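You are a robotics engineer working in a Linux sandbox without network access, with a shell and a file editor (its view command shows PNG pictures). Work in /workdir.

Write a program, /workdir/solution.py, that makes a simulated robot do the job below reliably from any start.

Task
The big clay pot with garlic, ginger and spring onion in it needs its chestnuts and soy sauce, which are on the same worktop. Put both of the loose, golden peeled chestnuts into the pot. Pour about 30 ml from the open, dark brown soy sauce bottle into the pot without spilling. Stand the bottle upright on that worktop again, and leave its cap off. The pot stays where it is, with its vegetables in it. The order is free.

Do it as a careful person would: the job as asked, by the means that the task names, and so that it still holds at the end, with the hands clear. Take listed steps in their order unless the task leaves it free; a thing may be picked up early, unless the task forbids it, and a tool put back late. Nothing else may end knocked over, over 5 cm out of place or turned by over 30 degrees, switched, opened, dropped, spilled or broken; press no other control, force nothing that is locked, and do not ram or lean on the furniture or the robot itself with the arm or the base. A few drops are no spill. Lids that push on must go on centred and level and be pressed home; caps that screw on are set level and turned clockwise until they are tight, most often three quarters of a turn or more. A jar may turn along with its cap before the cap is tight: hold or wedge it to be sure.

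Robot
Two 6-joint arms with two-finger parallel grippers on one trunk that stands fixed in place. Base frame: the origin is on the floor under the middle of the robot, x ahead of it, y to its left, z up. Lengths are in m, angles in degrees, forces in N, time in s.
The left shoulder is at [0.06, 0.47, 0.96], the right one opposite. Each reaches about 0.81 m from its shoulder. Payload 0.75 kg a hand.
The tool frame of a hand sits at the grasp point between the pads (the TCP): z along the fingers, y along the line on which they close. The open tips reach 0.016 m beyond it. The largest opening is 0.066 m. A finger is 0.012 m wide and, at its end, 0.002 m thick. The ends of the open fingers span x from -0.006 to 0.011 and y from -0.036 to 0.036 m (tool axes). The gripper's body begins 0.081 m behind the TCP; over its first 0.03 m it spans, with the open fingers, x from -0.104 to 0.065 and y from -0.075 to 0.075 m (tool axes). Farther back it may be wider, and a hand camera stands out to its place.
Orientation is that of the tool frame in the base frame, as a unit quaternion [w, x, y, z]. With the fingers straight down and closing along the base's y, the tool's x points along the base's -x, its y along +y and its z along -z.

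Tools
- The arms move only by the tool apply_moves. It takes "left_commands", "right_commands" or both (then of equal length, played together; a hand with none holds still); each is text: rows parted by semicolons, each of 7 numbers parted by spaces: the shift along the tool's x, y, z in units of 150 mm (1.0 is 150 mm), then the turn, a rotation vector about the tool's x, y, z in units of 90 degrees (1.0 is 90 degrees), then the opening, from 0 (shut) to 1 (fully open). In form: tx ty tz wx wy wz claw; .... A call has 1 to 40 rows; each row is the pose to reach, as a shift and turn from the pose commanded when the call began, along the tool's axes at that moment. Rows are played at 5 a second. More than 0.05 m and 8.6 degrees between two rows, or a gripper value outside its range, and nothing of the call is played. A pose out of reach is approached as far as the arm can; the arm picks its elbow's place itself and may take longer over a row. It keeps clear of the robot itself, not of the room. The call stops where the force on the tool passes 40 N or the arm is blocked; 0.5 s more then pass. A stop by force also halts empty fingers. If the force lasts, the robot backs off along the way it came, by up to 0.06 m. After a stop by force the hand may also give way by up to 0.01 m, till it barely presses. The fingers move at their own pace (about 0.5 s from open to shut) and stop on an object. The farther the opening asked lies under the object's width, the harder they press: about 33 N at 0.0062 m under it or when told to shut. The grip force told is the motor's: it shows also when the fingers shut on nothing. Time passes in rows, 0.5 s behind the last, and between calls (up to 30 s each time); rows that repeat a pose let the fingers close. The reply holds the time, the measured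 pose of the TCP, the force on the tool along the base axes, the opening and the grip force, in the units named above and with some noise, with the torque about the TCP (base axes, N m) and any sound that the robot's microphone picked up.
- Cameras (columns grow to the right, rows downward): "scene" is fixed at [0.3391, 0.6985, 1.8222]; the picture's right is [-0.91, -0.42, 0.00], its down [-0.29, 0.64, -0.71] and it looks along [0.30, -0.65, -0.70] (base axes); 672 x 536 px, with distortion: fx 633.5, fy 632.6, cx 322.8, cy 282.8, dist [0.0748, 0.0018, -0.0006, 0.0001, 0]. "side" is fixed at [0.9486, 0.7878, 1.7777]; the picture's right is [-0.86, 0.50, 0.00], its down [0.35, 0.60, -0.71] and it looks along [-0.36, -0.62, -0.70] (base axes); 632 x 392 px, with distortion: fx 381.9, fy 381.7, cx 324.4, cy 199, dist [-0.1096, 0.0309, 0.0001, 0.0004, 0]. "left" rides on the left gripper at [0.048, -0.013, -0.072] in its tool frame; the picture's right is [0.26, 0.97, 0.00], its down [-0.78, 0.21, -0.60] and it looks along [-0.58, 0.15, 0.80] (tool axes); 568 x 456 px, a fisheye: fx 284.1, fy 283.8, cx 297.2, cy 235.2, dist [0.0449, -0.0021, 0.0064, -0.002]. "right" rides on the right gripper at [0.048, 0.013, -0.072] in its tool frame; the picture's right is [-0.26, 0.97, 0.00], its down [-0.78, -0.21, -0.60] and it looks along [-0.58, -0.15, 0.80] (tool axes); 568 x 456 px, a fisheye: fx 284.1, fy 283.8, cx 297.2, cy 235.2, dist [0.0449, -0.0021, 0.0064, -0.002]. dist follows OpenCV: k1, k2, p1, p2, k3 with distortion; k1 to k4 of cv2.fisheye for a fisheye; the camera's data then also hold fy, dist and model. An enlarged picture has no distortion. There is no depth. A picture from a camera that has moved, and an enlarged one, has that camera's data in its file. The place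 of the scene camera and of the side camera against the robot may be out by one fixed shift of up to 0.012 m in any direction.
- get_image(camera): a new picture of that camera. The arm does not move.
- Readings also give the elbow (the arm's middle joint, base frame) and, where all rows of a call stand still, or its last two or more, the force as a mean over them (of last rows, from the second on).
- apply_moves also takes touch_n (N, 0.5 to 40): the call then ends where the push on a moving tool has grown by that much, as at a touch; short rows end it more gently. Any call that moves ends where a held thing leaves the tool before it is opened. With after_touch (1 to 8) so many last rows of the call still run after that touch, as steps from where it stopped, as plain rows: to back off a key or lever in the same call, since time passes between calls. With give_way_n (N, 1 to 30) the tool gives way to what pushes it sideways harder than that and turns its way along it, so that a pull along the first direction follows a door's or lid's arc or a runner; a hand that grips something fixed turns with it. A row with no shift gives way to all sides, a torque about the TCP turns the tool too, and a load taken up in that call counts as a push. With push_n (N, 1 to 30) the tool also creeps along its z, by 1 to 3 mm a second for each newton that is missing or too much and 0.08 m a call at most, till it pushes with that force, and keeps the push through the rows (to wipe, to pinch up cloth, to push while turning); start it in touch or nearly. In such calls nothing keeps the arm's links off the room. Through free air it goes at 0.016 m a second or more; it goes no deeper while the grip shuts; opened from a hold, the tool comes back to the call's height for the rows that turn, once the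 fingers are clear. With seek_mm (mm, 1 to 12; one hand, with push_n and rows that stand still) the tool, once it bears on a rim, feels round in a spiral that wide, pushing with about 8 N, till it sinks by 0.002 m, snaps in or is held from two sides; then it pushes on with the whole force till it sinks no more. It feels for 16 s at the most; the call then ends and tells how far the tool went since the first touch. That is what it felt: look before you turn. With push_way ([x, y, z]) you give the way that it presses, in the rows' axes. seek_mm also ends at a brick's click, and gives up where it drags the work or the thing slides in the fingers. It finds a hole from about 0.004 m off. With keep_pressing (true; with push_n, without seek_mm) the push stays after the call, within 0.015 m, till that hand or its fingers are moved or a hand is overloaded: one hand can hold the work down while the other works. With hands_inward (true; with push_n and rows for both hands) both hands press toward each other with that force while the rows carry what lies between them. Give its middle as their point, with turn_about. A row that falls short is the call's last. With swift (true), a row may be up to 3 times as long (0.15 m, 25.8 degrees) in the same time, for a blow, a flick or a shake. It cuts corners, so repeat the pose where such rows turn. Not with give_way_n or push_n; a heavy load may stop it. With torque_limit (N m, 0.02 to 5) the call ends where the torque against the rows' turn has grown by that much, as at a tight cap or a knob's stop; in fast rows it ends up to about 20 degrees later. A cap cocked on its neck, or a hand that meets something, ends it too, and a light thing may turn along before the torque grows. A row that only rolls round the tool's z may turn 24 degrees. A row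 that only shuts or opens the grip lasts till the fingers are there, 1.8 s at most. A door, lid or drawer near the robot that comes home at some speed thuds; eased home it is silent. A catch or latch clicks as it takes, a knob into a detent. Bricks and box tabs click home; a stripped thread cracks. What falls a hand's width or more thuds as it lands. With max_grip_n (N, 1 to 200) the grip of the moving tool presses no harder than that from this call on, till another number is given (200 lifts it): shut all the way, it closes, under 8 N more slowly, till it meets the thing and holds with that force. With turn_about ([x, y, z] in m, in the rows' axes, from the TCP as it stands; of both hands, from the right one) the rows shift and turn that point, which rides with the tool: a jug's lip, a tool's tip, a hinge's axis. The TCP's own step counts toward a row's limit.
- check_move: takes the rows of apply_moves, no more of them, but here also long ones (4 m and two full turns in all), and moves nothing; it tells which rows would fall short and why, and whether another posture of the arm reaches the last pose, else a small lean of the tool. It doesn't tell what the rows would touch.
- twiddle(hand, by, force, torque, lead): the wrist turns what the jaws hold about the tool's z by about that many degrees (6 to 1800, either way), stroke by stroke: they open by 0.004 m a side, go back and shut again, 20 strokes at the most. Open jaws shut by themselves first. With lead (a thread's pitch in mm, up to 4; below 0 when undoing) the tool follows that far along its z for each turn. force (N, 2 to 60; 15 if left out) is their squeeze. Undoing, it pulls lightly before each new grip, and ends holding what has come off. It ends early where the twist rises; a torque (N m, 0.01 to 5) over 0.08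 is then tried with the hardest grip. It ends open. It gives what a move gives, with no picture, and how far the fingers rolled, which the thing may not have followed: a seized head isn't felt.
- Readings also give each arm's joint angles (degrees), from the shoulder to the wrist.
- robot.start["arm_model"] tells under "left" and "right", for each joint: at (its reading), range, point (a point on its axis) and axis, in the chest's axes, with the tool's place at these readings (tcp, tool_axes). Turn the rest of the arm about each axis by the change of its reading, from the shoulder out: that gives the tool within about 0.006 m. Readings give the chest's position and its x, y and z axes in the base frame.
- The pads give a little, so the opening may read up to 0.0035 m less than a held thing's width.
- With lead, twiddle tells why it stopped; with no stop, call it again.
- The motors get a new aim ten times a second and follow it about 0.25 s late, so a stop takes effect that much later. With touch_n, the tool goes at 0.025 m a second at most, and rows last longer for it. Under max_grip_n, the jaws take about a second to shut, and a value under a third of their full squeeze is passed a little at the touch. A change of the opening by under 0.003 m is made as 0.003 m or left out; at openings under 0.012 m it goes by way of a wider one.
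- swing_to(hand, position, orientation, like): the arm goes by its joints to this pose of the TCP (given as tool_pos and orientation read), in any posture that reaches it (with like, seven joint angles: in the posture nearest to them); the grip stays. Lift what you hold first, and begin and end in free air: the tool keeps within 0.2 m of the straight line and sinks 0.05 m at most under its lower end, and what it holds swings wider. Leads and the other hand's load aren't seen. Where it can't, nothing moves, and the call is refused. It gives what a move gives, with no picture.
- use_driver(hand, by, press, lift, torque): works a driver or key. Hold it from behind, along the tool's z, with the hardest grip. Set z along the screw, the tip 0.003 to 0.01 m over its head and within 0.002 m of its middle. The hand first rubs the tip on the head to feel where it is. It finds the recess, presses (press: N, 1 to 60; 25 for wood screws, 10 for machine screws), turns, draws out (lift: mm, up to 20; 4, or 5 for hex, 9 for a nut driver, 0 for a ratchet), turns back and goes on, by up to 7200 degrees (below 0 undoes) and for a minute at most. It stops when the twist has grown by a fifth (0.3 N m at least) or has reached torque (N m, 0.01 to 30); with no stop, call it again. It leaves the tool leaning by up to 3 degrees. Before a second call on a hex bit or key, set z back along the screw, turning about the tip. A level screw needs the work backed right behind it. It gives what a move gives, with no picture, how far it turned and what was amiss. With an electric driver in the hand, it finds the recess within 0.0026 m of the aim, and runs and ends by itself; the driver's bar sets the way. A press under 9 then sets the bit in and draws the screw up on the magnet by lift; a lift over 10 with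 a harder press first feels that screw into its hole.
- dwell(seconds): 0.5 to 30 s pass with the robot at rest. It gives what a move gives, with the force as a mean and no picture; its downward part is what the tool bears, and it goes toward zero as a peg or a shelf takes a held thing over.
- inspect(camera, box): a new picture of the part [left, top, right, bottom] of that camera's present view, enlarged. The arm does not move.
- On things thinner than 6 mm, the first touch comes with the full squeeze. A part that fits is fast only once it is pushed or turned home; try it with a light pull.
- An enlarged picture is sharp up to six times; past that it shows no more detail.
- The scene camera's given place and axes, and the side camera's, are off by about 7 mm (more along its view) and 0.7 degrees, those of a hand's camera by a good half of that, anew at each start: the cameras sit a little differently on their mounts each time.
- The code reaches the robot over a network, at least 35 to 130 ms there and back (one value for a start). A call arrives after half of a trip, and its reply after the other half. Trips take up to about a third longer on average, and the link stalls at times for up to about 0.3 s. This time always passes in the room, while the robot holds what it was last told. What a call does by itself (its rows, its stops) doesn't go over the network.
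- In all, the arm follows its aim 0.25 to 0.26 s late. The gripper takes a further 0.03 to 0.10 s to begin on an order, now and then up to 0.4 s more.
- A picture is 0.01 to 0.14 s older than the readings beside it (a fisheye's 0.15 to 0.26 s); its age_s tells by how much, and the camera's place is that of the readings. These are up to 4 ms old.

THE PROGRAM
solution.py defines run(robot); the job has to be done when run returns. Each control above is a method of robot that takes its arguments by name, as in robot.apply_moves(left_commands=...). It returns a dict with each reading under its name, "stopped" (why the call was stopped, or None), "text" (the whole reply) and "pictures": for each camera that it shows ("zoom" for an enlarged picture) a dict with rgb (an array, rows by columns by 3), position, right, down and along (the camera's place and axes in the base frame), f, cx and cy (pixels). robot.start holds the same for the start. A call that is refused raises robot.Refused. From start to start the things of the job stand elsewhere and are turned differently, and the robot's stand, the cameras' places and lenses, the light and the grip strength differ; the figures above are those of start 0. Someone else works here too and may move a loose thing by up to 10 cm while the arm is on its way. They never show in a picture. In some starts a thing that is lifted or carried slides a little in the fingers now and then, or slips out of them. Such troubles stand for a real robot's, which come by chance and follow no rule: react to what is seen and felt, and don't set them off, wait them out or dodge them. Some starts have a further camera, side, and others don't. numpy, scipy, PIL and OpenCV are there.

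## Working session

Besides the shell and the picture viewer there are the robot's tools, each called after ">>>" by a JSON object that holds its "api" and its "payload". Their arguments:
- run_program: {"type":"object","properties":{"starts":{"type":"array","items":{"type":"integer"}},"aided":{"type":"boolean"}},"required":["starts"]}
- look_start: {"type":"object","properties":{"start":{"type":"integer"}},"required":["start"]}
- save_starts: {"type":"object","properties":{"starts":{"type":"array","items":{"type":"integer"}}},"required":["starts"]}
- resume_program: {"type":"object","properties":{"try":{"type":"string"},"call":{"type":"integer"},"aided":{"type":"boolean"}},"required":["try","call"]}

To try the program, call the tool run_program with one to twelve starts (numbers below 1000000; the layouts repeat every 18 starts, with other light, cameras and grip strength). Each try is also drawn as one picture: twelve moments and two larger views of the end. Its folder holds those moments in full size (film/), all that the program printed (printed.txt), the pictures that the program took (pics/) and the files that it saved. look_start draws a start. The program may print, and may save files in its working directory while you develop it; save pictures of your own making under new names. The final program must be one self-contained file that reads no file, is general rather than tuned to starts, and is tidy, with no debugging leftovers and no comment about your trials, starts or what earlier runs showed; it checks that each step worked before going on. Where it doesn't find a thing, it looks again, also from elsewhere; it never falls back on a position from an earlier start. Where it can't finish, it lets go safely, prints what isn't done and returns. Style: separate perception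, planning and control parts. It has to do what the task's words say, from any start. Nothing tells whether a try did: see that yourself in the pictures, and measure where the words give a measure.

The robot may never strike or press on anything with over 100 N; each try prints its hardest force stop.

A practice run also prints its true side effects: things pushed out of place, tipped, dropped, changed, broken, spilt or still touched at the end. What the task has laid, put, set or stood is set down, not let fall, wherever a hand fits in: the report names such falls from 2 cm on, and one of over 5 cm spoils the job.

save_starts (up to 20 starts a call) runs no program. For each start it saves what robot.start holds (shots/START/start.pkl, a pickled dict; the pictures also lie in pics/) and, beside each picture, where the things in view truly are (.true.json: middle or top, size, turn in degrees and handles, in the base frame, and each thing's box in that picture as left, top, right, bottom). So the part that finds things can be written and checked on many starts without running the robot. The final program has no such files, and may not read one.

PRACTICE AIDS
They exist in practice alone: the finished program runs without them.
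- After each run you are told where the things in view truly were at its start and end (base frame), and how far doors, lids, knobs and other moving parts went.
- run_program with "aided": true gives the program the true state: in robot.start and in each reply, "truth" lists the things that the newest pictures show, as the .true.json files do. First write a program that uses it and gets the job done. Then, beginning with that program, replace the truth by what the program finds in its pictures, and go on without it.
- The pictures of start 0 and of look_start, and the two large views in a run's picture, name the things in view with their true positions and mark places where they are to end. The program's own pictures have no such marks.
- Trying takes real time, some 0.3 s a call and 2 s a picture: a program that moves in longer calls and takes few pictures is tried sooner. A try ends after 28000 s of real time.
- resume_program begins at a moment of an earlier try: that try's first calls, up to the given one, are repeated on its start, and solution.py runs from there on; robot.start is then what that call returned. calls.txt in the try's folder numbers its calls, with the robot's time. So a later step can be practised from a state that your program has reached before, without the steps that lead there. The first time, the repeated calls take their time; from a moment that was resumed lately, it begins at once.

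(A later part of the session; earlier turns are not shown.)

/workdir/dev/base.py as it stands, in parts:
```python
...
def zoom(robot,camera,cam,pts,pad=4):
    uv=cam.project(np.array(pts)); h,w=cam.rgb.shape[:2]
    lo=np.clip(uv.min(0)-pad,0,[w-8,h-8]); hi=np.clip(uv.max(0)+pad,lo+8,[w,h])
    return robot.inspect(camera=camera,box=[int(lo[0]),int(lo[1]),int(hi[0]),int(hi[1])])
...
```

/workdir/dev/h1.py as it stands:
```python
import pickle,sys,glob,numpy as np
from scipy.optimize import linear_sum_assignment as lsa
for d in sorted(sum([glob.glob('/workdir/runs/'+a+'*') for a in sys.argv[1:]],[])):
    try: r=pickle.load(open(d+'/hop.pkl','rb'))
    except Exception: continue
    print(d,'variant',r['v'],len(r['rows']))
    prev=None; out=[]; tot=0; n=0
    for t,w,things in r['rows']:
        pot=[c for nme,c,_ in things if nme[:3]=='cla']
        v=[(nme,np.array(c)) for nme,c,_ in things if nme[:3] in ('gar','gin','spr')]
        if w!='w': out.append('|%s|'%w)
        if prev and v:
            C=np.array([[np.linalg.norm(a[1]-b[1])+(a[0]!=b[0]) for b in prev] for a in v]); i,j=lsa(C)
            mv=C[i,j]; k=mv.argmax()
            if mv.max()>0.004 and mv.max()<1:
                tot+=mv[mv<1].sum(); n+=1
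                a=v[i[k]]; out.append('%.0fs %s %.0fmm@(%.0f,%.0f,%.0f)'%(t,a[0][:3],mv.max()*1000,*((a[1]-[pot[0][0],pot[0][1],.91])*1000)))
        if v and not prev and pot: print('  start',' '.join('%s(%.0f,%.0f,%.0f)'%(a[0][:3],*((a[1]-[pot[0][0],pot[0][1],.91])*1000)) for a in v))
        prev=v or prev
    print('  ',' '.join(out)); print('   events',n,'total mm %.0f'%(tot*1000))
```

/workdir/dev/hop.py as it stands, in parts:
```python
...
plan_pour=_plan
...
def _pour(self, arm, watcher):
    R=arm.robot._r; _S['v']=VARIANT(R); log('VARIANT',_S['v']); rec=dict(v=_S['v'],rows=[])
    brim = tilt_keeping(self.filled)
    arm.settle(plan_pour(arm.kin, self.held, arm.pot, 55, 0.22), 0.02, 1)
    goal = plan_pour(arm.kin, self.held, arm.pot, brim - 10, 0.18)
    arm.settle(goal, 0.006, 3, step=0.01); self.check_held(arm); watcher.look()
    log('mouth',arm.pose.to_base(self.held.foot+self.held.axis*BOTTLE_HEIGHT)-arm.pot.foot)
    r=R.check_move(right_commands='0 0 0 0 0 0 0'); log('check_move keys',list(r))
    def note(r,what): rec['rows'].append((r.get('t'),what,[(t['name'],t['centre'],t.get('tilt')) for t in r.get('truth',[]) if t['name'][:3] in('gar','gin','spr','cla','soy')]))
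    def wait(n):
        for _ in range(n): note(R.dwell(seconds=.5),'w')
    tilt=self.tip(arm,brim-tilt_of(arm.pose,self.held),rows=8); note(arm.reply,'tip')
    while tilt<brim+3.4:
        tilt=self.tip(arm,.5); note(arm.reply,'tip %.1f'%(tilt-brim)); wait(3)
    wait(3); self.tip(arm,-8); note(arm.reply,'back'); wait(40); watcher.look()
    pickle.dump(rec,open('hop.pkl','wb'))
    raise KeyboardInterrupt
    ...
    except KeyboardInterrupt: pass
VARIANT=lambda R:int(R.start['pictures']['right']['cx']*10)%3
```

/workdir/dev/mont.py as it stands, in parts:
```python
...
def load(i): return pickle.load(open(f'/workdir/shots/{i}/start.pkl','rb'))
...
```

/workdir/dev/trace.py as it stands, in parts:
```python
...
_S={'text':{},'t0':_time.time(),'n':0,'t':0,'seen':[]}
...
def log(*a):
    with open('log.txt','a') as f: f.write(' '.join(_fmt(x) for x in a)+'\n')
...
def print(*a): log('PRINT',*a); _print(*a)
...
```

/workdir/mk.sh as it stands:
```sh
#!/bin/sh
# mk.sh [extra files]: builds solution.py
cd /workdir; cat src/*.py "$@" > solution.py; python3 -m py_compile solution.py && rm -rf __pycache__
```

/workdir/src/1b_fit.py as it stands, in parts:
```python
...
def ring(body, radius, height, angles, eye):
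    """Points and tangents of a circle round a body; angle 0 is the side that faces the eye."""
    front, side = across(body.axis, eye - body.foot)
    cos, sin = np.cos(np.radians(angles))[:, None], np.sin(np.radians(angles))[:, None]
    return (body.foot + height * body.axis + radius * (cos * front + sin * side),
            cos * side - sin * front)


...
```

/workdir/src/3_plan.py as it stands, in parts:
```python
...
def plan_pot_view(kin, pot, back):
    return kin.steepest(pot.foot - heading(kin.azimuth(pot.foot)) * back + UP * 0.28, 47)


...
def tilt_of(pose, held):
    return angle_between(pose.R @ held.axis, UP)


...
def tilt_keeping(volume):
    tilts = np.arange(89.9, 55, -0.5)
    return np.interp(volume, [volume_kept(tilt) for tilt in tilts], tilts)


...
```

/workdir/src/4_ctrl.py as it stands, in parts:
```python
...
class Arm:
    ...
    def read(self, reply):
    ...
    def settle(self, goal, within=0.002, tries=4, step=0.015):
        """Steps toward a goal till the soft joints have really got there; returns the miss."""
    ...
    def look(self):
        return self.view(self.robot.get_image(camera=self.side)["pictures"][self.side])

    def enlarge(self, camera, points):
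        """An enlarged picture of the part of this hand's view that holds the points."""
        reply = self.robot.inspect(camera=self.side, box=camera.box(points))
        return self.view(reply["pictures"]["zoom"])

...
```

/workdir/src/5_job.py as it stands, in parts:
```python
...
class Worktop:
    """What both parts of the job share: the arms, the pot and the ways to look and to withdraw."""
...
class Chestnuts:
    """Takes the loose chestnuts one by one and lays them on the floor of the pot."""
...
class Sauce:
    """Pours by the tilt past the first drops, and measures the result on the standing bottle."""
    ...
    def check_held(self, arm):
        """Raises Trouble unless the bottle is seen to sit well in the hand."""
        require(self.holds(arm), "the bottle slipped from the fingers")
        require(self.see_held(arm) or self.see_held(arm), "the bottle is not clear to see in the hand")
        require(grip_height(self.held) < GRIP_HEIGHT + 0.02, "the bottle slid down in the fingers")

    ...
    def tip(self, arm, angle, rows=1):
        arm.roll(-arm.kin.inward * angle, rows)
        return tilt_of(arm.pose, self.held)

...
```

View /workdir/dev/v.png

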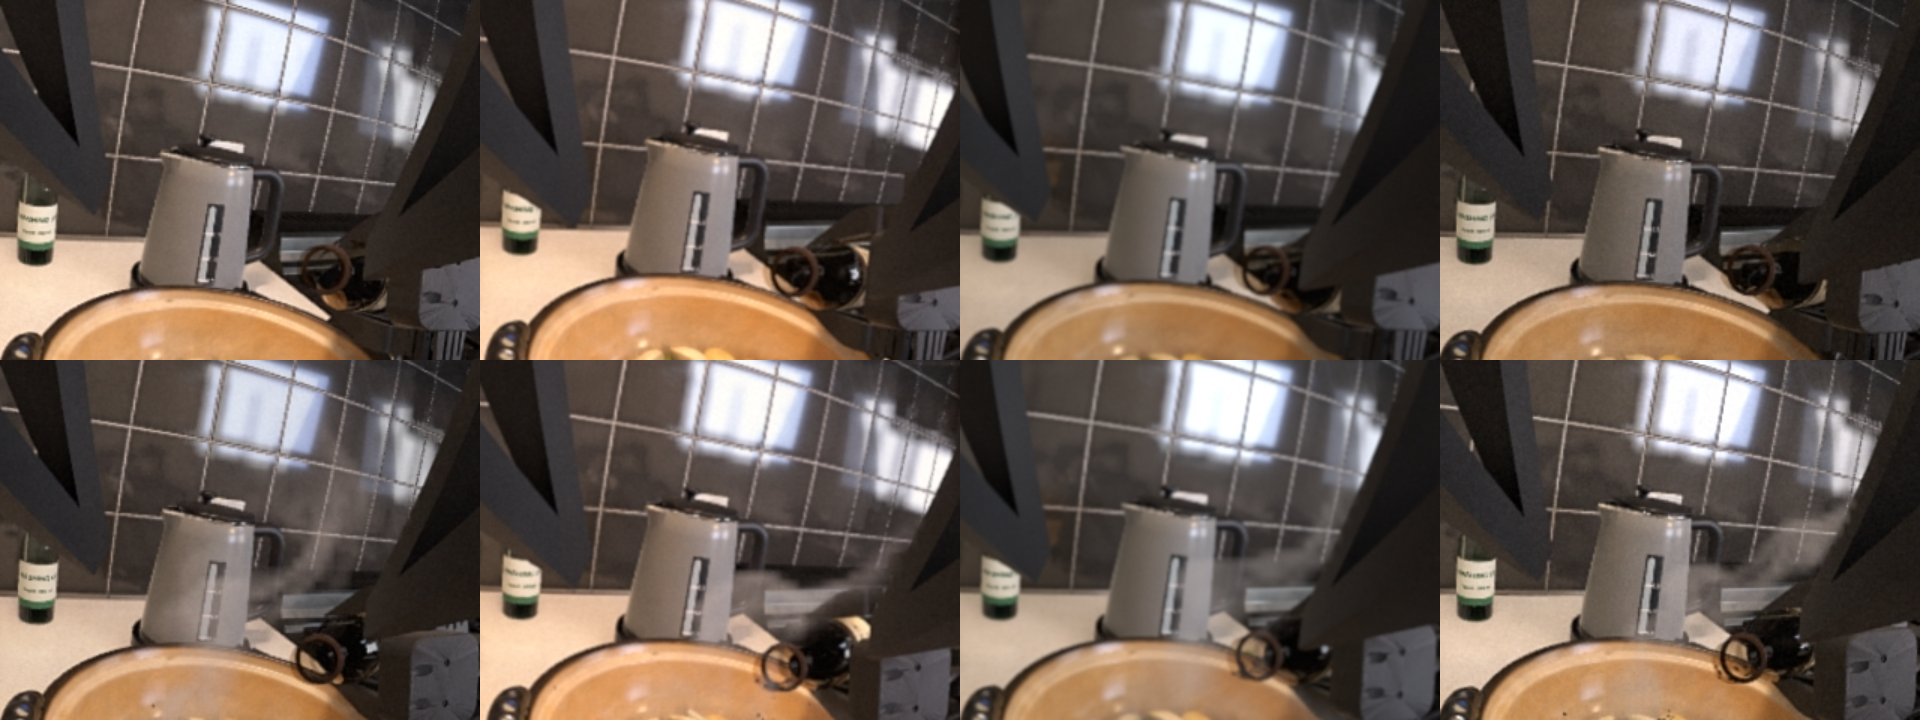

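```bash
cd /workdir && python3 - <<'E'
import glob,cv2,numpy as np
rows=[]
for d in sorted(glob.glob('/workdir/runs/020_*')):
    f=sorted(glob.glob(d+'/pics/*left.png'))[-2:]
    rows.append(np.vstack([cv2.resize(cv2.imread(x)[::-1,::-1][300:456,130:330],None,fx=2.3,fy=2.3,interpolation=cv2.INTER_CUBIC) for x in f]))
cv2.imwrite('/workdir/dev/v.png',np.hstack(rows))
E
```

```text
(no output)
```

View /workdir/dev/v.png

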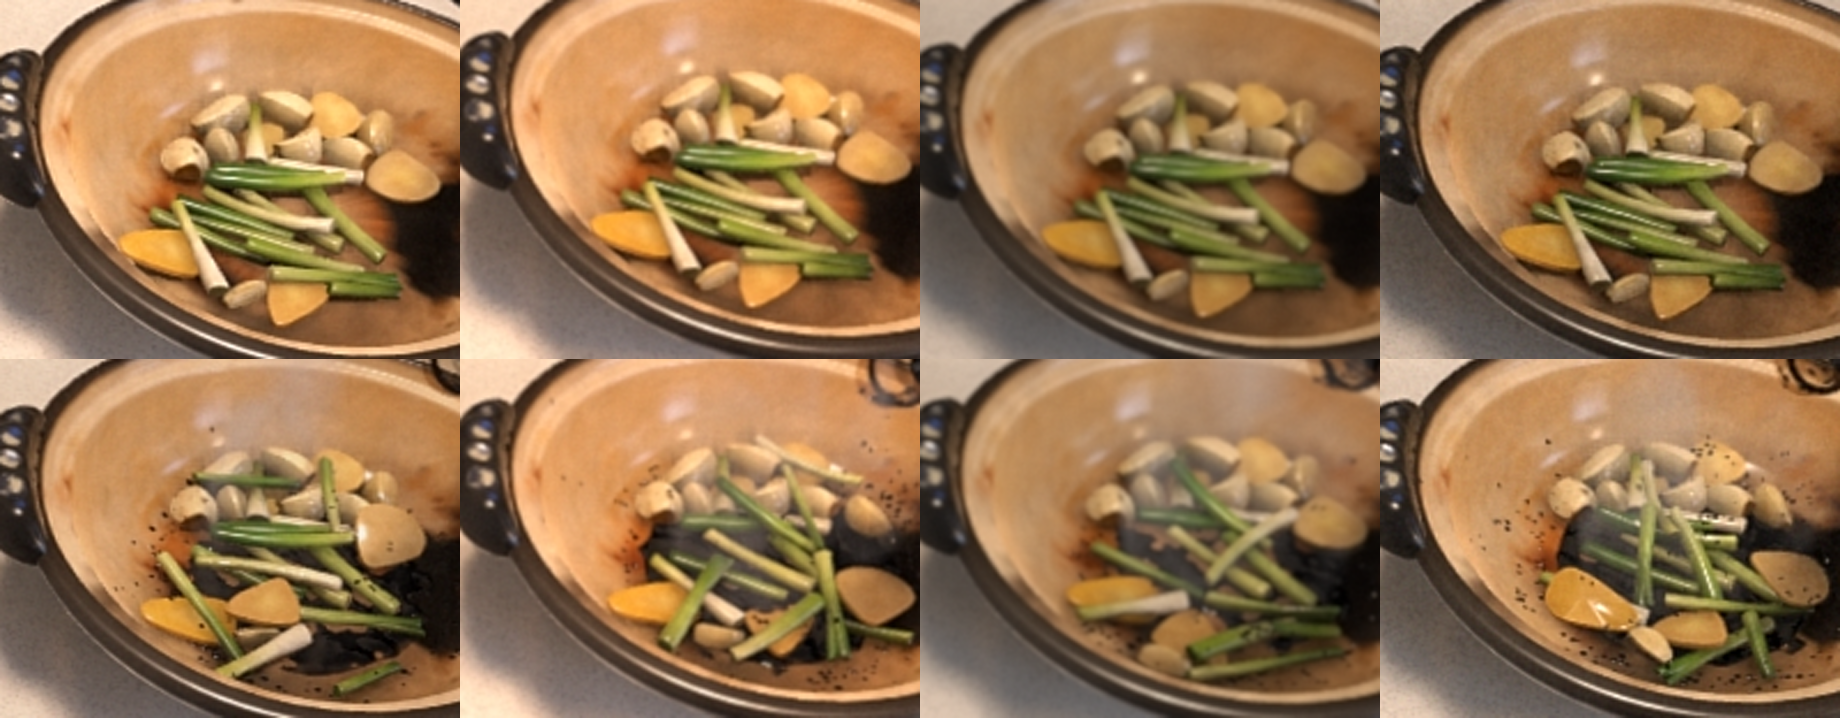

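```bash
cd /workdir && python3 - <<'E'
s=open('dev/hop.py').read()
s=s.replace("VARIANT=lambda R:int(R.start['pictures']['right']['cx']*10)%3","VARIANT=lambda R:1")
s=s.replace("    r=R.check_move(right_commands='0 0 0 0 0 0 0'); log('check_move keys',list(r))\n","")
s=s.replace("def note(r,what): rec","def note(r,what):\n        [log('SOUND',r.get('t'),l) for l in r['text'].split('\\n') if 'thud' in l or 'sound' in l or 'heard' in l]; rec")
s=s.replace("self.check_held(arm); watcher.look()","self.check_held(arm); wide=watcher.look(); box=ring(watcher.pot,.13,.05,np.arange(0,360,10),wide.position)[0]; watcher.enlarge(wide,box)")
s=s.replace("wait(40); watcher.look()","wait(30); watcher.enlarge(wide,box)")
open('dev/hop.py','w').write(s)
E
grep -h "TEXT" runs/019_*/log.txt | sort | uniq -c | sort -rn | head -8; ./mk.sh dev/trace.py dev/hop.py
```

```text
      1    TEXT heard: thud, thud
      1    TEXT heard: thud
```

>>> {"api": "run_program", "payload": {"starts": [133,151,169,187], "aided": true}}

```text
start 133: the program ran to its end; ended at 126 s after 109 calls; force stops 0; side effects: soy sauce tipped; spring onion on the floor; soy sauce is still touched; picture: runs/021_start133/film.png
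truly, at the start (base frame, m): peeled chestnut middle [0.6, 0.302, 0.921], turned 155.0 degrees; clay pot middle [0.62, 0.02, 0.965], turned 180.0 degrees; peeled chestnut middle [0.52, 0.289, 0.921], turned 154.0 degrees; soy sauce bottle middle [0.537, -0.219, 1.004], turned -74.0 degrees; sink unit worktop top [0.808, 0.033, 0.91], turned -90.0 degrees; rear left burner knob middle [0.413, -0.521, 0.866], turned to 0.0 degrees (shut 0.0, open 270.0); front left burner knob middle [0.413, -0.404, 0.866], turned to 0.0 degrees (shut 0.0, open 270.0); oven dial middle [0.413, -0.658, 0.866], turned to 0.0 degrees (shut 0.0, open 270.0); medium burner cap middle [0.598, -0.428, 0.918], turned -180.0 degrees; spring onion piece middle [0.557, 0.017, 0.926], turned -113.0 degrees; ginger slice middle [0.57, 0.051, 0.924], turned 180.0 degrees; garlic clove middle [0.576, 0.076, 0.926], turned 111.0 degrees; spring onion piece middle [0.568, 0.028, 0.927], turned -107.0 degrees
truly, at the end (base frame, m): peeled chestnut middle [0.6, 0.302, 0.921], turned 155.0 degrees; clay pot middle [0.62, 0.02, 0.965], turned 180.0 degrees; peeled chestnut middle [0.52, 0.289, 0.921], turned 154.0 degrees; soy sauce bottle middle [0.605, -0.115, 1.08], turned -26.0 degrees; sink unit worktop top [0.808, 0.033, 0.91], turned -90.0 degrees; ginger slice middle [0.608, -0.056, 0.927], turned 156.0 degrees; spring onion piece middle [0.624, -0.044, 0.929], turned -54.0 degrees; garlic clove middle [0.65, -0.051, 0.93], turned 170.0 degrees; garlic clove middle [0.658, -0.026, 0.93], turned 18.0 degrees; ginger slice middle [0.687, -0.037, 0.929], turned 177.0 degrees; ginger slice middle [0.691, -0.033, 0.932], turned 164.0 degrees; spring onion piece middle [0.599, -0.004, 0.925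], turned 16.0 degrees; spring onion piece middle [0.649, 0.0, 0.925], turned 57.0 degrees; garlic clove middle [0.668, -0.002, 0.93], turned 109.0 degrees; garlic clove middle [0.701, -0.001, 0.935], turned 36.0 degrees; spring onion piece middle [0.643, 0.024, 0.931], turned 55.0 degrees
truly, parts that move: rear left burner knob turns from 0 (shut) to 270 (open) degrees: 0 at the start, 0 to 0 on the way, 0 at the end; front left burner knob turns from 0 (shut) to 270 (open) degrees: 0 at the start, 0 to 0 on the way, 0 at the end; oven dial turns from 0 (shut) to 270 (open) degrees: 0 at the start, 0 to 0 on the way, 0 at the end

start 151: the program ran to its end; ended at 127 s after 110 calls; force stops 0; side effects: soy sauce tipped; soy sauce is still touched; picture: runs/021_start151/film.png
truly, at the start (base frame, m): peeled chestnut middle [0.6, 0.302, 0.921], turned 155.0 degrees; clay pot middle [0.62, 0.02, 0.965], turned 180.0 degrees; peeled chestnut middle [0.52, 0.289, 0.921], turned 154.0 degrees; soy sauce bottle middle [0.537, -0.219, 1.004], turned -74.0 degrees; sink unit worktop top [0.808, 0.033, 0.91], turned -90.0 degrees; rear left burner knob middle [0.413, -0.521, 0.866], turned to 0.0 degrees (shut 0.0, open 270.0); front left burner knob middle [0.413, -0.404, 0.866], turned to 0.0 degrees (shut 0.0, open 270.0); oven dial middle [0.413, -0.658, 0.866], turned to 0.0 degrees (shut 0.0, open 270.0); medium burner cap middle [0.598, -0.428, 0.918], turned -180.0 degrees; garlic clove middle [0.576, 0.076, 0.926], turned 111.0 degrees; ginger slice middle [0.57, 0.051, 0.924], turned 180.0 degrees; ginger slice middle [0.607, 0.109, 0.935], turned 169.0 degrees; spring onion piece middle [0.557, 0.017, 0.926], turned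 -113.0 degrees; spring onion piece middle [0.568, 0.028, 0.927], turned -107.0 degrees; spring onion piece middle [0.607, 0.09, 0.931], turned 5.0 degrees; spring onion piece middle [0.585, 0.037, 0.928], turned 61.0 degrees
truly, at the end (base frame, m): peeled chestnut middle [0.6, 0.302, 0.921], turned 155.0 degrees; clay pot middle [0.62, 0.02, 0.965], turned 180.0 degrees; peeled chestnut middle [0.52, 0.289, 0.921], turned 154.0 degrees; soy sauce bottle middle [0.609, -0.107, 1.074], turned -21.0 degrees; sink unit worktop top [0.808, 0.033, 0.91], turned -90.0 degrees; garlic clove middle [0.665, -0.054, 0.932], turned 148.0 degrees; ginger slice middle [0.625, -0.039, 0.931], turned 70.0 degrees; garlic clove middle [0.661, -0.028, 0.93], turned 26.0 degrees; ginger slice middle [0.69, -0.038, 0.935], turned 165.0 degrees; ginger slice middle [0.687, -0.038, 0.929], turned 176.0 degrees; spring onion piece middle [0.683, -0.021, 0.938], turned -12.0 degrees; spring onion piece middle [0.653, 0.004, 0.931], turned 61.0 degrees; spring onion piece middle [0.594, 0.002, 0.927], turned 36.0 degrees; garlic clove middle [0.673, -0.001, 0.93], turned 91.0 degrees; garlic clove middle [0.703, -0.002, 0.935], turned 41.0 degrees; spring onion piece middle [0.557, 0.008, 0.929], turned -56.0 degrees
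truly, parts that move: rear left burner knob turns from 0 (shut) to 270 (open) degrees: 0 at the start, 0 to 0 on the way, 0 at the end; front left burner knob turns from 0 (shut) to 270 (open) degrees: 0 at the start, 0 to 0 on the way, 0 at the end; oven dial turns from 0 (shut) to 270 (open) degrees: 0 at the start, 0 to 0 on the way, 0 at the end

start 169: the program ran to its end; ended at 131 s after 109 calls; force stops 0; side effects: soy sauce tipped; soy sauce is still touched; picture: runs/021_start169/film.png
truly, at the start (base frame, m): peeled chestnut middle [0.6, 0.302, 0.921], turned 155.0 degrees; clay pot middle [0.62, 0.02, 0.965], turned 180.0 degrees; peeled chestnut middle [0.52, 0.289, 0.921], turned 154.0 degrees; soy sauce bottle middle [0.537, -0.219, 1.004], turned -74.0 degrees; sink unit worktop top [0.808, 0.033, 0.91], turned -90.0 degrees; rear left burner knob middle [0.413, -0.521, 0.866], turned to 0.0 degrees (shut 0.0, open 270.0); front left burner knob middle [0.413, -0.404, 0.866], turned to 0.0 degrees (shut 0.0, open 270.0); oven dial middle [0.413, -0.658, 0.866], turned to 0.0 degrees (shut 0.0, open 270.0); medium burner cap middle [0.598, -0.428, 0.918], turned -180.0 degrees
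truly, at the end (base frame, m): peeled chestnut middle [0.6, 0.302, 0.921], turned 155.0 degrees; clay pot middle [0.62, 0.02, 0.965], turned 180.0 degrees; peeled chestnut middle [0.52, 0.289, 0.921], turned 154.0 degrees; soy sauce bottle middle [0.601, -0.114, 1.073], turned -33.0 degrees; sink unit worktop top [0.808, 0.033, 0.91], turned -90.0 degrees; garlic clove middle [0.642, -0.053, 0.929], turned -162.0 degrees; ginger slice middle [0.614, -0.033, 0.927], turned -163.0 degrees; garlic clove middle [0.66, -0.027, 0.93], turned 25.0 degrees; ginger slice middle [0.687, -0.037, 0.929], turned 177.0 degrees; ginger slice middle [0.691, -0.033, 0.932], turned 164.0 degrees; spring onion piece middle [0.609, -0.006, 0.925], turned 28.0 degrees; spring onion piece middle [0.578, -0.009, 0.924], turned 24.0 degrees; spring onion piece middle [0.65, 0.0, 0.925], turned 61.0 degrees; garlic clove middle [0.668, -0.002, 0.93], turned 117.0 degrees; garlic clove middle [0.702, -0.001, 0.936], turned 37.0 degrees; spring onion piece middle [0.629, 0.032, 0.935], turned 5.0 degrees
truly, parts that move: rear left burner knob turns from 0 (shut) to 270 (open) degrees: 0 at the start, 0 to 0 on the way, 0 at the end; front left burner knob turns from 0 (shut) to 270 (open) degrees: 0 at the start, 0 to 0 on the way, 0 at the end; oven dial turns from 0 (shut) to 270 (open) degrees: 0 at the start, 0 to 0 on the way, 0 at the end

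start 187: the program ran to its end; ended at 131 s after 113 calls; force stops 0; side effects: soy sauce tipped; soy sauce is still touched; picture: runs/021_start187/film.png
truly, at the start (base frame, m): peeled chestnut middle [0.6, 0.302, 0.921], turned 155.0 degrees; clay pot middle [0.62, 0.02, 0.965], turned 180.0 degrees; peeled chestnut middle [0.52, 0.289, 0.921], turned 154.0 degrees; soy sauce bottle middle [0.537, -0.219, 1.004], turned -74.0 degrees; sink unit worktop top [0.808, 0.033, 0.91], turned -90.0 degrees; rear left burner knob middle [0.413, -0.521, 0.866], turned to 0.0 degrees (shut 0.0, open 270.0); front left burner knob middle [0.413, -0.404, 0.866], turned to 0.0 degrees (shut 0.0, open 270.0); oven dial middle [0.413, -0.658, 0.866], turned to 0.0 degrees (shut 0.0, open 270.0); medium burner cap middle [0.598, -0.428, 0.918], turned -180.0 degrees
truly, at the end (base frame, m): peeled chestnut middle [0.6, 0.302, 0.921], turned 155.0 degrees; clay pot middle [0.62, 0.02, 0.965], turned 180.0 degrees; peeled chestnut middle [0.52, 0.289, 0.921], turned 154.0 degrees; soy sauce bottle middle [0.6, -0.12, 1.077], turned -18.0 degrees; sink unit worktop top [0.808, 0.033, 0.91], turned -90.0 degrees; garlic clove middle [0.652, -0.051, 0.933], turned 163.0 degrees; ginger slice middle [0.612, -0.029, 0.923], turned -83.0 degrees; garlic clove middle [0.659, -0.026, 0.93], turned 23.0 degrees; ginger slice middle [0.686, -0.038, 0.929], turned 175.0 degrees; ginger slice middle [0.69, -0.033, 0.932], turned 162.0 degrees; spring onion piece middle [0.605, 0.0, 0.925], turned 25.0 degrees; spring onion piece middle [0.653, 0.003, 0.925], turned 57.0 degrees; garlic clove middle [0.67, -0.001, 0.93], turned 107.0 degrees; spring onion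 piece middle [0.555, -0.001, 0.925], turned 174.0 degrees; garlic clove middle [0.703, -0.002, 0.936], turned 35.0 degrees; spring onion piece middle [0.566, 0.014, 0.929], turned 159.0 degrees
truly, parts that move: rear left burner knob turns from 0 (shut) to 270 (open) degrees: 0 at the start, 0 to 0 on the way, 0 at the end; front left burner knob turns from 0 (shut) to 270 (open) degrees: 0 at the start, 0 to 0 on the way, 0 at the end; oven dial turns from 0 (shut) to 270 (open) degrees: 0 at the start, 0 to 0 on the way, 0 at the end
```

```bash
cd /workdir; python3 dev/h1.py 021; grep -E "SOUND|mouth" runs/021_*/log.txt; cat > dev/h2.py <<'E'
import glob,cv2,numpy as np,sys
rows=[]
for d in sorted(sum([glob.glob('/workdir/runs/'+a+'*') for a in sys.argv[1:]],[])):
    f=sorted(glob.glob(d+'/pics/*zoom.png'))[-2:]
    rows.append(np.vstack([cv2.resize(cv2.imread(x)[::-1,::-1],(480,330),interpolation=cv2.INTER_AREA) for x in f]))
cv2.imwrite('/workdir/dev/v.png',np.hstack(rows))
E
python3 dev/h2.py 021
```

```text
/workdir/runs/021_start133 variant 1 71
  start gin(9,-71,15) gar(46,-74,22) gar(40,-49,20) gin(67,-57,19) gin(71,-54,23) spr(31,-22,15) spr(-12,-19,15) gar(51,-22,20) gar(83,-22,26) spr(24,9,21) spr(-63,-3,16)
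   |tip| |tip -0.2| |tip 0.4| |tip 0.8| |tip 1.0| |tip 1.5| |tip 2.1| |tip 2.3| |tip 2.8| 86s spr 9mm@(-70,-8,18) |tip 3.7| 92s spr 75mm@(1,10,14) 93s spr 4mm@(-10,-22,15) |back| 94s spr 36mm@(-35,6,18) 95s spr 37mm@(2,9,14) 97s gin 33mm@(-4,-61,46)
   events 6 total mm 255
/workdir/runs/021_start151 variant 1 71
  start gin(9,-71,15) gar(46,-74,22) gar(40,-49,20) gin(67,-57,19) gin(71,-54,23) spr(31,-22,15) spr(-12,-19,15) gar(51,-22,20) gar(83,-22,26) spr(24,9,21) spr(-1,12,14)
   |tip| |tip -0.0| |tip 0.1| |tip 0.8| |tip 1.4| |tip 1.7| |tip 1.9| |tip 2.3| |tip 3.0| |tip 3.4| 88s gin 4mm@(8,-67,14) 90s spr 27mm@(-27,9,21) 92s spr 29mm@(-52,-5,14) 93s spr 30mm@(-26,9,21) 94s spr 30mm@(-52,-5,14) |back| 94s spr 8mm@(-50,-11,19) 96s spr 53mm@(-28,3,28) 97s spr 101mm@(63,-41,28)
   events 8 total mm 362
/workdir/runs/021_start169 variant 1 71
  start gin(9,-71,15) gar(46,-74,22) gar(40,-49,20) gin(67,-57,19) gin(71,-54,23) spr(31,-22,15) spr(-12,-19,15) gar(51,-22,20) gar(83,-22,26) spr(-63,-3,16) spr(24,9,21)
   |tip| |tip -0.2| |tip 0.5| |tip 0.7| |tip 1.3| |tip 1.7| |tip 2.3| |tip 2.6| |tip 3.0| |tip 3.5| 90s spr 19mm@(-44,-8,19) 92s spr 24mm@(1,10,14) 93s spr 41mm@(-39,11,21) 94s spr 43mm@(3,6,15) 95s gin 31mm@(-14,-60,32) 96s gin 22mm@(-1,-50,18) |back| 97s spr 16mm@(9,12,25) 98s spr 8mm@(-42,-29,14) 99s gar 10mm@(34,-72,21) 100s gar 12mm@(22,-73,20)
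   events 10 total mm 310
/workdir/runs/021_start187 variant 1 75
  start gin(9,-71,15) gar(46,-74,22) gar(40,-49,20) gin(67,-57,19) gin(71,-54,23) spr(31,-22,15) spr(-12,-19,15) gar(51,-22,20) gar(83,-22,26) spr(-63,-3,16) spr(24,9,21)
   |tip| |tip -0.6| |tip -0.6| |tip 0.3| |tip 0.4| |tip 1.0| |tip 1.4| |tip 2.3| |tip 2.4| |tip 2.5| |tip 3.5| 92s spr 10mm@(-72,-6,17) 93s spr 73mm@(-1,11,14) 94s spr 66mm@(-66,-2,19) 95s spr 35mm@(-77,-35,17) 96s spr 24mm@(-54,-27,15) 97s spr 77mm@(-52,-10,19) |back| 98s spr 10mm@(-63,-26,15) 99s gin 13mm@(-13,-46,17) 100s gin 7mm@(-8,-51,16) 102s spr 5mm@(-67,-22,17) 103s gar 9mm@(32,-71,23) 104s gin 7mm@(-10,-49,14)
   events 12 total mm 426
runs/021_start133/log.txt:mouth [-0.056  -0.0534  0.2133]
runs/021_start133/log.txt:SOUND 99.1 heard: thud, thud
runs/021_start151/log.txt:mouth [-0.0527 -0.0477  0.2123]
runs/021_start169/log.txt:mouth [-0.0539 -0.0543  0.2153]
runs/021_start187/log.txt:mouth [-0.0649 -0.0621  0.2143]
```

View /workdir/dev/v.png

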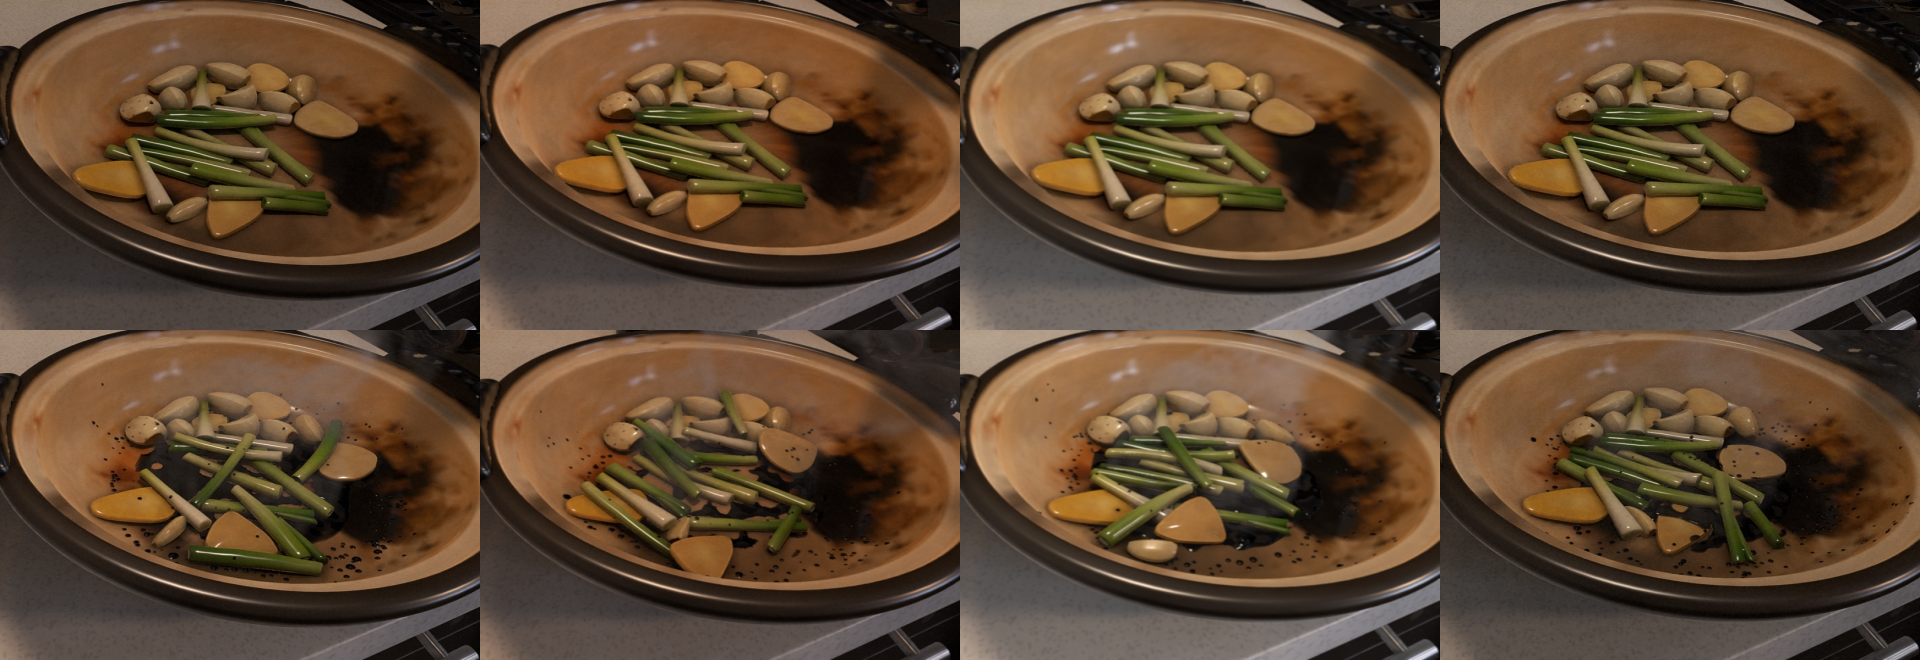

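```bash
cd /workdir && ls runs/021_start133/film; python3 - <<'E'
import pickle,numpy as np
r=pickle.load(open('/workdir/runs/021_start133/hop.pkl','rb'))
for t,w,th in r['rows']:
    if 84<t<103: print(t,w,len(th),' '.join('%s(%.0f,%.0f,%.0f)'%(n[:3],*((np.array(c)-[.62,.02,.91])*1000)) for n,c,_ in th if n[:3] in('spr','gin')))
E
python3 - <<'E'
import glob,cv2,numpy as np
f=sorted(glob.glob('/workdir/runs/021_start133/film/*'))
a=[cv2.imread(x) for x in f]; print([x.shape for x in a],f)
cv2.imwrite('/workdir/dev/v.png',np.hstack([a[7],a[11]]))
E
```

```text
00_0s.png
01_14s.png
02_26s.png
03_40s.png
04_52s.png
05_62s.png
06_73s.png
07_84s.png
08_94s.png
09_104s.png
10_117s.png
11_126s.png
84.6 w 13 gin(9,-71,15) gin(67,-57,19) gin(71,-54,23) spr(31,-22,15) spr(-12,-19,15) spr(24,9,21) spr(-63,-3,16)
85.6 w 13 gin(9,-71,15) gin(67,-57,19) gin(71,-54,23) spr(31,-22,15) spr(-12,-19,15) spr(-70,-8,18) spr(24,9,21)
86.6 tip 3.7 13 gin(9,-71,15) gin(67,-57,19) gin(71,-54,23) spr(31,-22,15) spr(-12,-19,15) spr(-70,-8,18) spr(24,9,21)
87.7 w 13 gin(9,-71,15) gin(67,-57,19) gin(71,-54,23) spr(31,-22,15) spr(-12,-19,15) spr(-70,-8,18) spr(24,9,21)
88.8 w 13 gin(9,-71,15) gin(67,-57,19) gin(71,-54,23) spr(31,-22,15) spr(-12,-19,15) spr(-71,-8,18) spr(24,9,21)
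89.8 w 13 gin(9,-71,15) gin(67,-57,19) gin(71,-54,23) spr(31,-22,15) spr(-12,-19,15) spr(-71,-8,18) spr(24,9,21)
90.9 w 13 gin(9,-71,15) gin(67,-57,19) gin(71,-54,23) spr(31,-22,15) spr(-12,-19,15) spr(24,9,21) spr(-72,-7,18)
91.9 w 13 gin(9,-71,15) gin(67,-57,19) gin(71,-54,23) spr(31,-22,15) spr(-13,-19,15) spr(24,8,21) spr(1,10,14)
93.0 w 13 gin(9,-70,15) gin(67,-57,19) gin(71,-54,23) spr(31,-22,15) spr(-10,-22,15) spr(24,8,21) spr(1,10,14)
93.8 back 13 gin(8,-70,16) gin(67,-57,19) gin(71,-54,23) spr(-10,-22,17) spr(31,-22,15) spr(25,8,21) spr(-35,6,18)
94.9 w 13 gin(2,-63,15) gin(67,-57,19) gin(71,-53,22) spr(-20,-23,15) spr(31,-20,15) spr(17,7,21) spr(2,9,14)
95.9 w 13 gin(2,-63,14) gin(67,-57,19) gin(71,-53,22) spr(-20,-24,15) spr(30,-20,15) spr(16,7,21) spr(2,9,14)
97.0 w 13 gin(-4,-61,46) gin(67,-57,19) gin(71,-53,22) spr(-20,-24,15) spr(30,-20,15) spr(16,7,21) spr(2,9,14)
98.1 w 13 spr(-108,185,159) spr(27,-67,32) gin(-12,-76,17) spr(20,2,63) gin(67,-57,19) gin(71,-53,22) spr(-21,-24,15) spr(29,-20,15)
99.1 w 13 gin(-12,-76,17) spr(4,-64,19) gin(67,-57,19) gin(71,-53,22) spr(-21,-24,15) spr(29,-20,15) spr(23,4,21)
100.2 w 13 gin(-12,-76,17) spr(4,-64,19) gin(67,-57,19) gin(71,-53,22) spr(-21,-24,15) spr(29,-20,15) spr(23,4,21)
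101.3 w 13 gin(-12,-76,17) spr(4,-64,19) gin(67,-57,19) gin(71,-53,22) spr(-21,-24,15) spr(29,-20,15) spr(23,4,21)
102.3 w 13 gin(-12,-76,17) spr(4,-64,19) gin(67,-57,19) gin(71,-53,22) spr(-21,-24,15) spr(29,-20,15) spr(23,4,21)
[(400, 640, 3), (400, 640, 3), (400, 640, 3), (400, 640, 3), (400, 640, 3), (400, 640, 3), (400, 640, 3), (400, 640, 3), (400, 640, 3), (400, 640, 3), (400, 640, 3), (400, 640, 3)] ['/workdir/runs/021_start133/film/00_0s.png', '/workdir/runs/021_start133/film/01_14s.png', '/workdir/runs/021_start133/film/02_26s.png', '/workdir/runs/021_start133/film/03_40s.png', '/workdir/runs/021_start133/film/04_52s.png', '/workdir/runs/021_start133/film/05_62s.png', '/workdir/runs/021_start133/film/06_73s.png', '/workdir/runs/021_start133/film/07_84s.png', '/workdir/runs/021_start133/film/08_94s.png', '/workdir/runs/021_start133/film/09_104s.png', '/workdir/runs/021_start133/film/10_117s.png', '/workdir/runs/021_start133/film/11_126s.png']
```

View /workdir/dev/v.png

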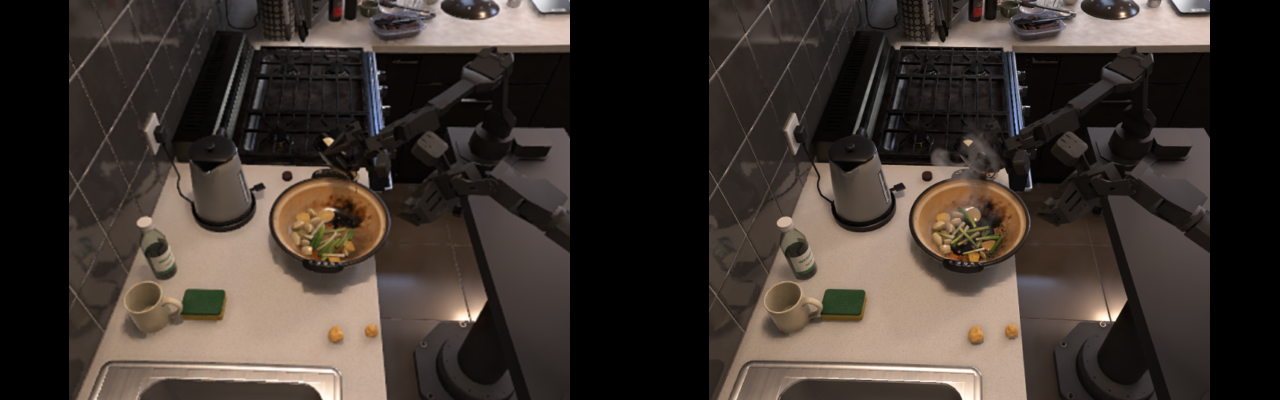

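```bash
cd /workdir && cat > dev/hop2.py <<'E'

import pickle
plan_stream_view=lambda kin,pot: plan_pot_view(kin,pot,.2)
def _pour(self, arm, watcher):
    R=arm.robot._r; rec=dict(v=0,rows=[],filled=self.filled); _S['rec']=rec
    brim = tilt_keeping(self.filled)
    arm.settle(plan_pour(arm.kin, self.held, arm.pot, 55, 0.22), 0.02, 1)
    goal = plan_pour(arm.kin, self.held, arm.pot, brim - 10, 0.18)
    arm.settle(goal, 0.006, 3, step=0.01); self.check_held(arm); wide=watcher.look(); box=ring(watcher.pot,.13,.05,np.arange(0,360,10),wide.position)[0]; watcher.enlarge(wide,box)
    def note(r,what):
        [log('SOUND',r.get('t'),l) for l in r['text'].split('\n') if 'heard' in l]
        rec['rows'].append((r.get('t'),what,[(t['name'],t['centre'],t.get('tilt')) for t in r.get('truth',[]) if t['name'][:3] in('gar','gin','spr','cla','soy')]))
    def wait(n):
        for _ in range(n): note(R.dwell(seconds=.5),'w')
    tilt=self.tip(arm,brim+1-tilt_of(arm.pose,self.held),rows=10); note(arm.reply,'tip %.2f'%(tilt-brim)); wait(2)
    while tilt<brim+3.9:
        before=tilt; tilt=self.tip(arm,.3); note(arm.reply,'tip %.2f'%(tilt-brim)); wait(1 if tilt-before<.1 else 4 if tilt<brim+2 else 10)
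    self.tip(arm,-8); note(arm.reply,'back'); wait(10); watcher.enlarge(wide,box)
    self.poured=30
    pickle.dump(rec,open('hop.pkl','wb'))
Sauce.pour=_pour
Chestnuts.do=lambda s:[]
DOSE_SLACK=29
Worktop.park=lambda s:None
E
./mk.sh dev/trace.py dev/hop2.py
```

```text
(no output)
```

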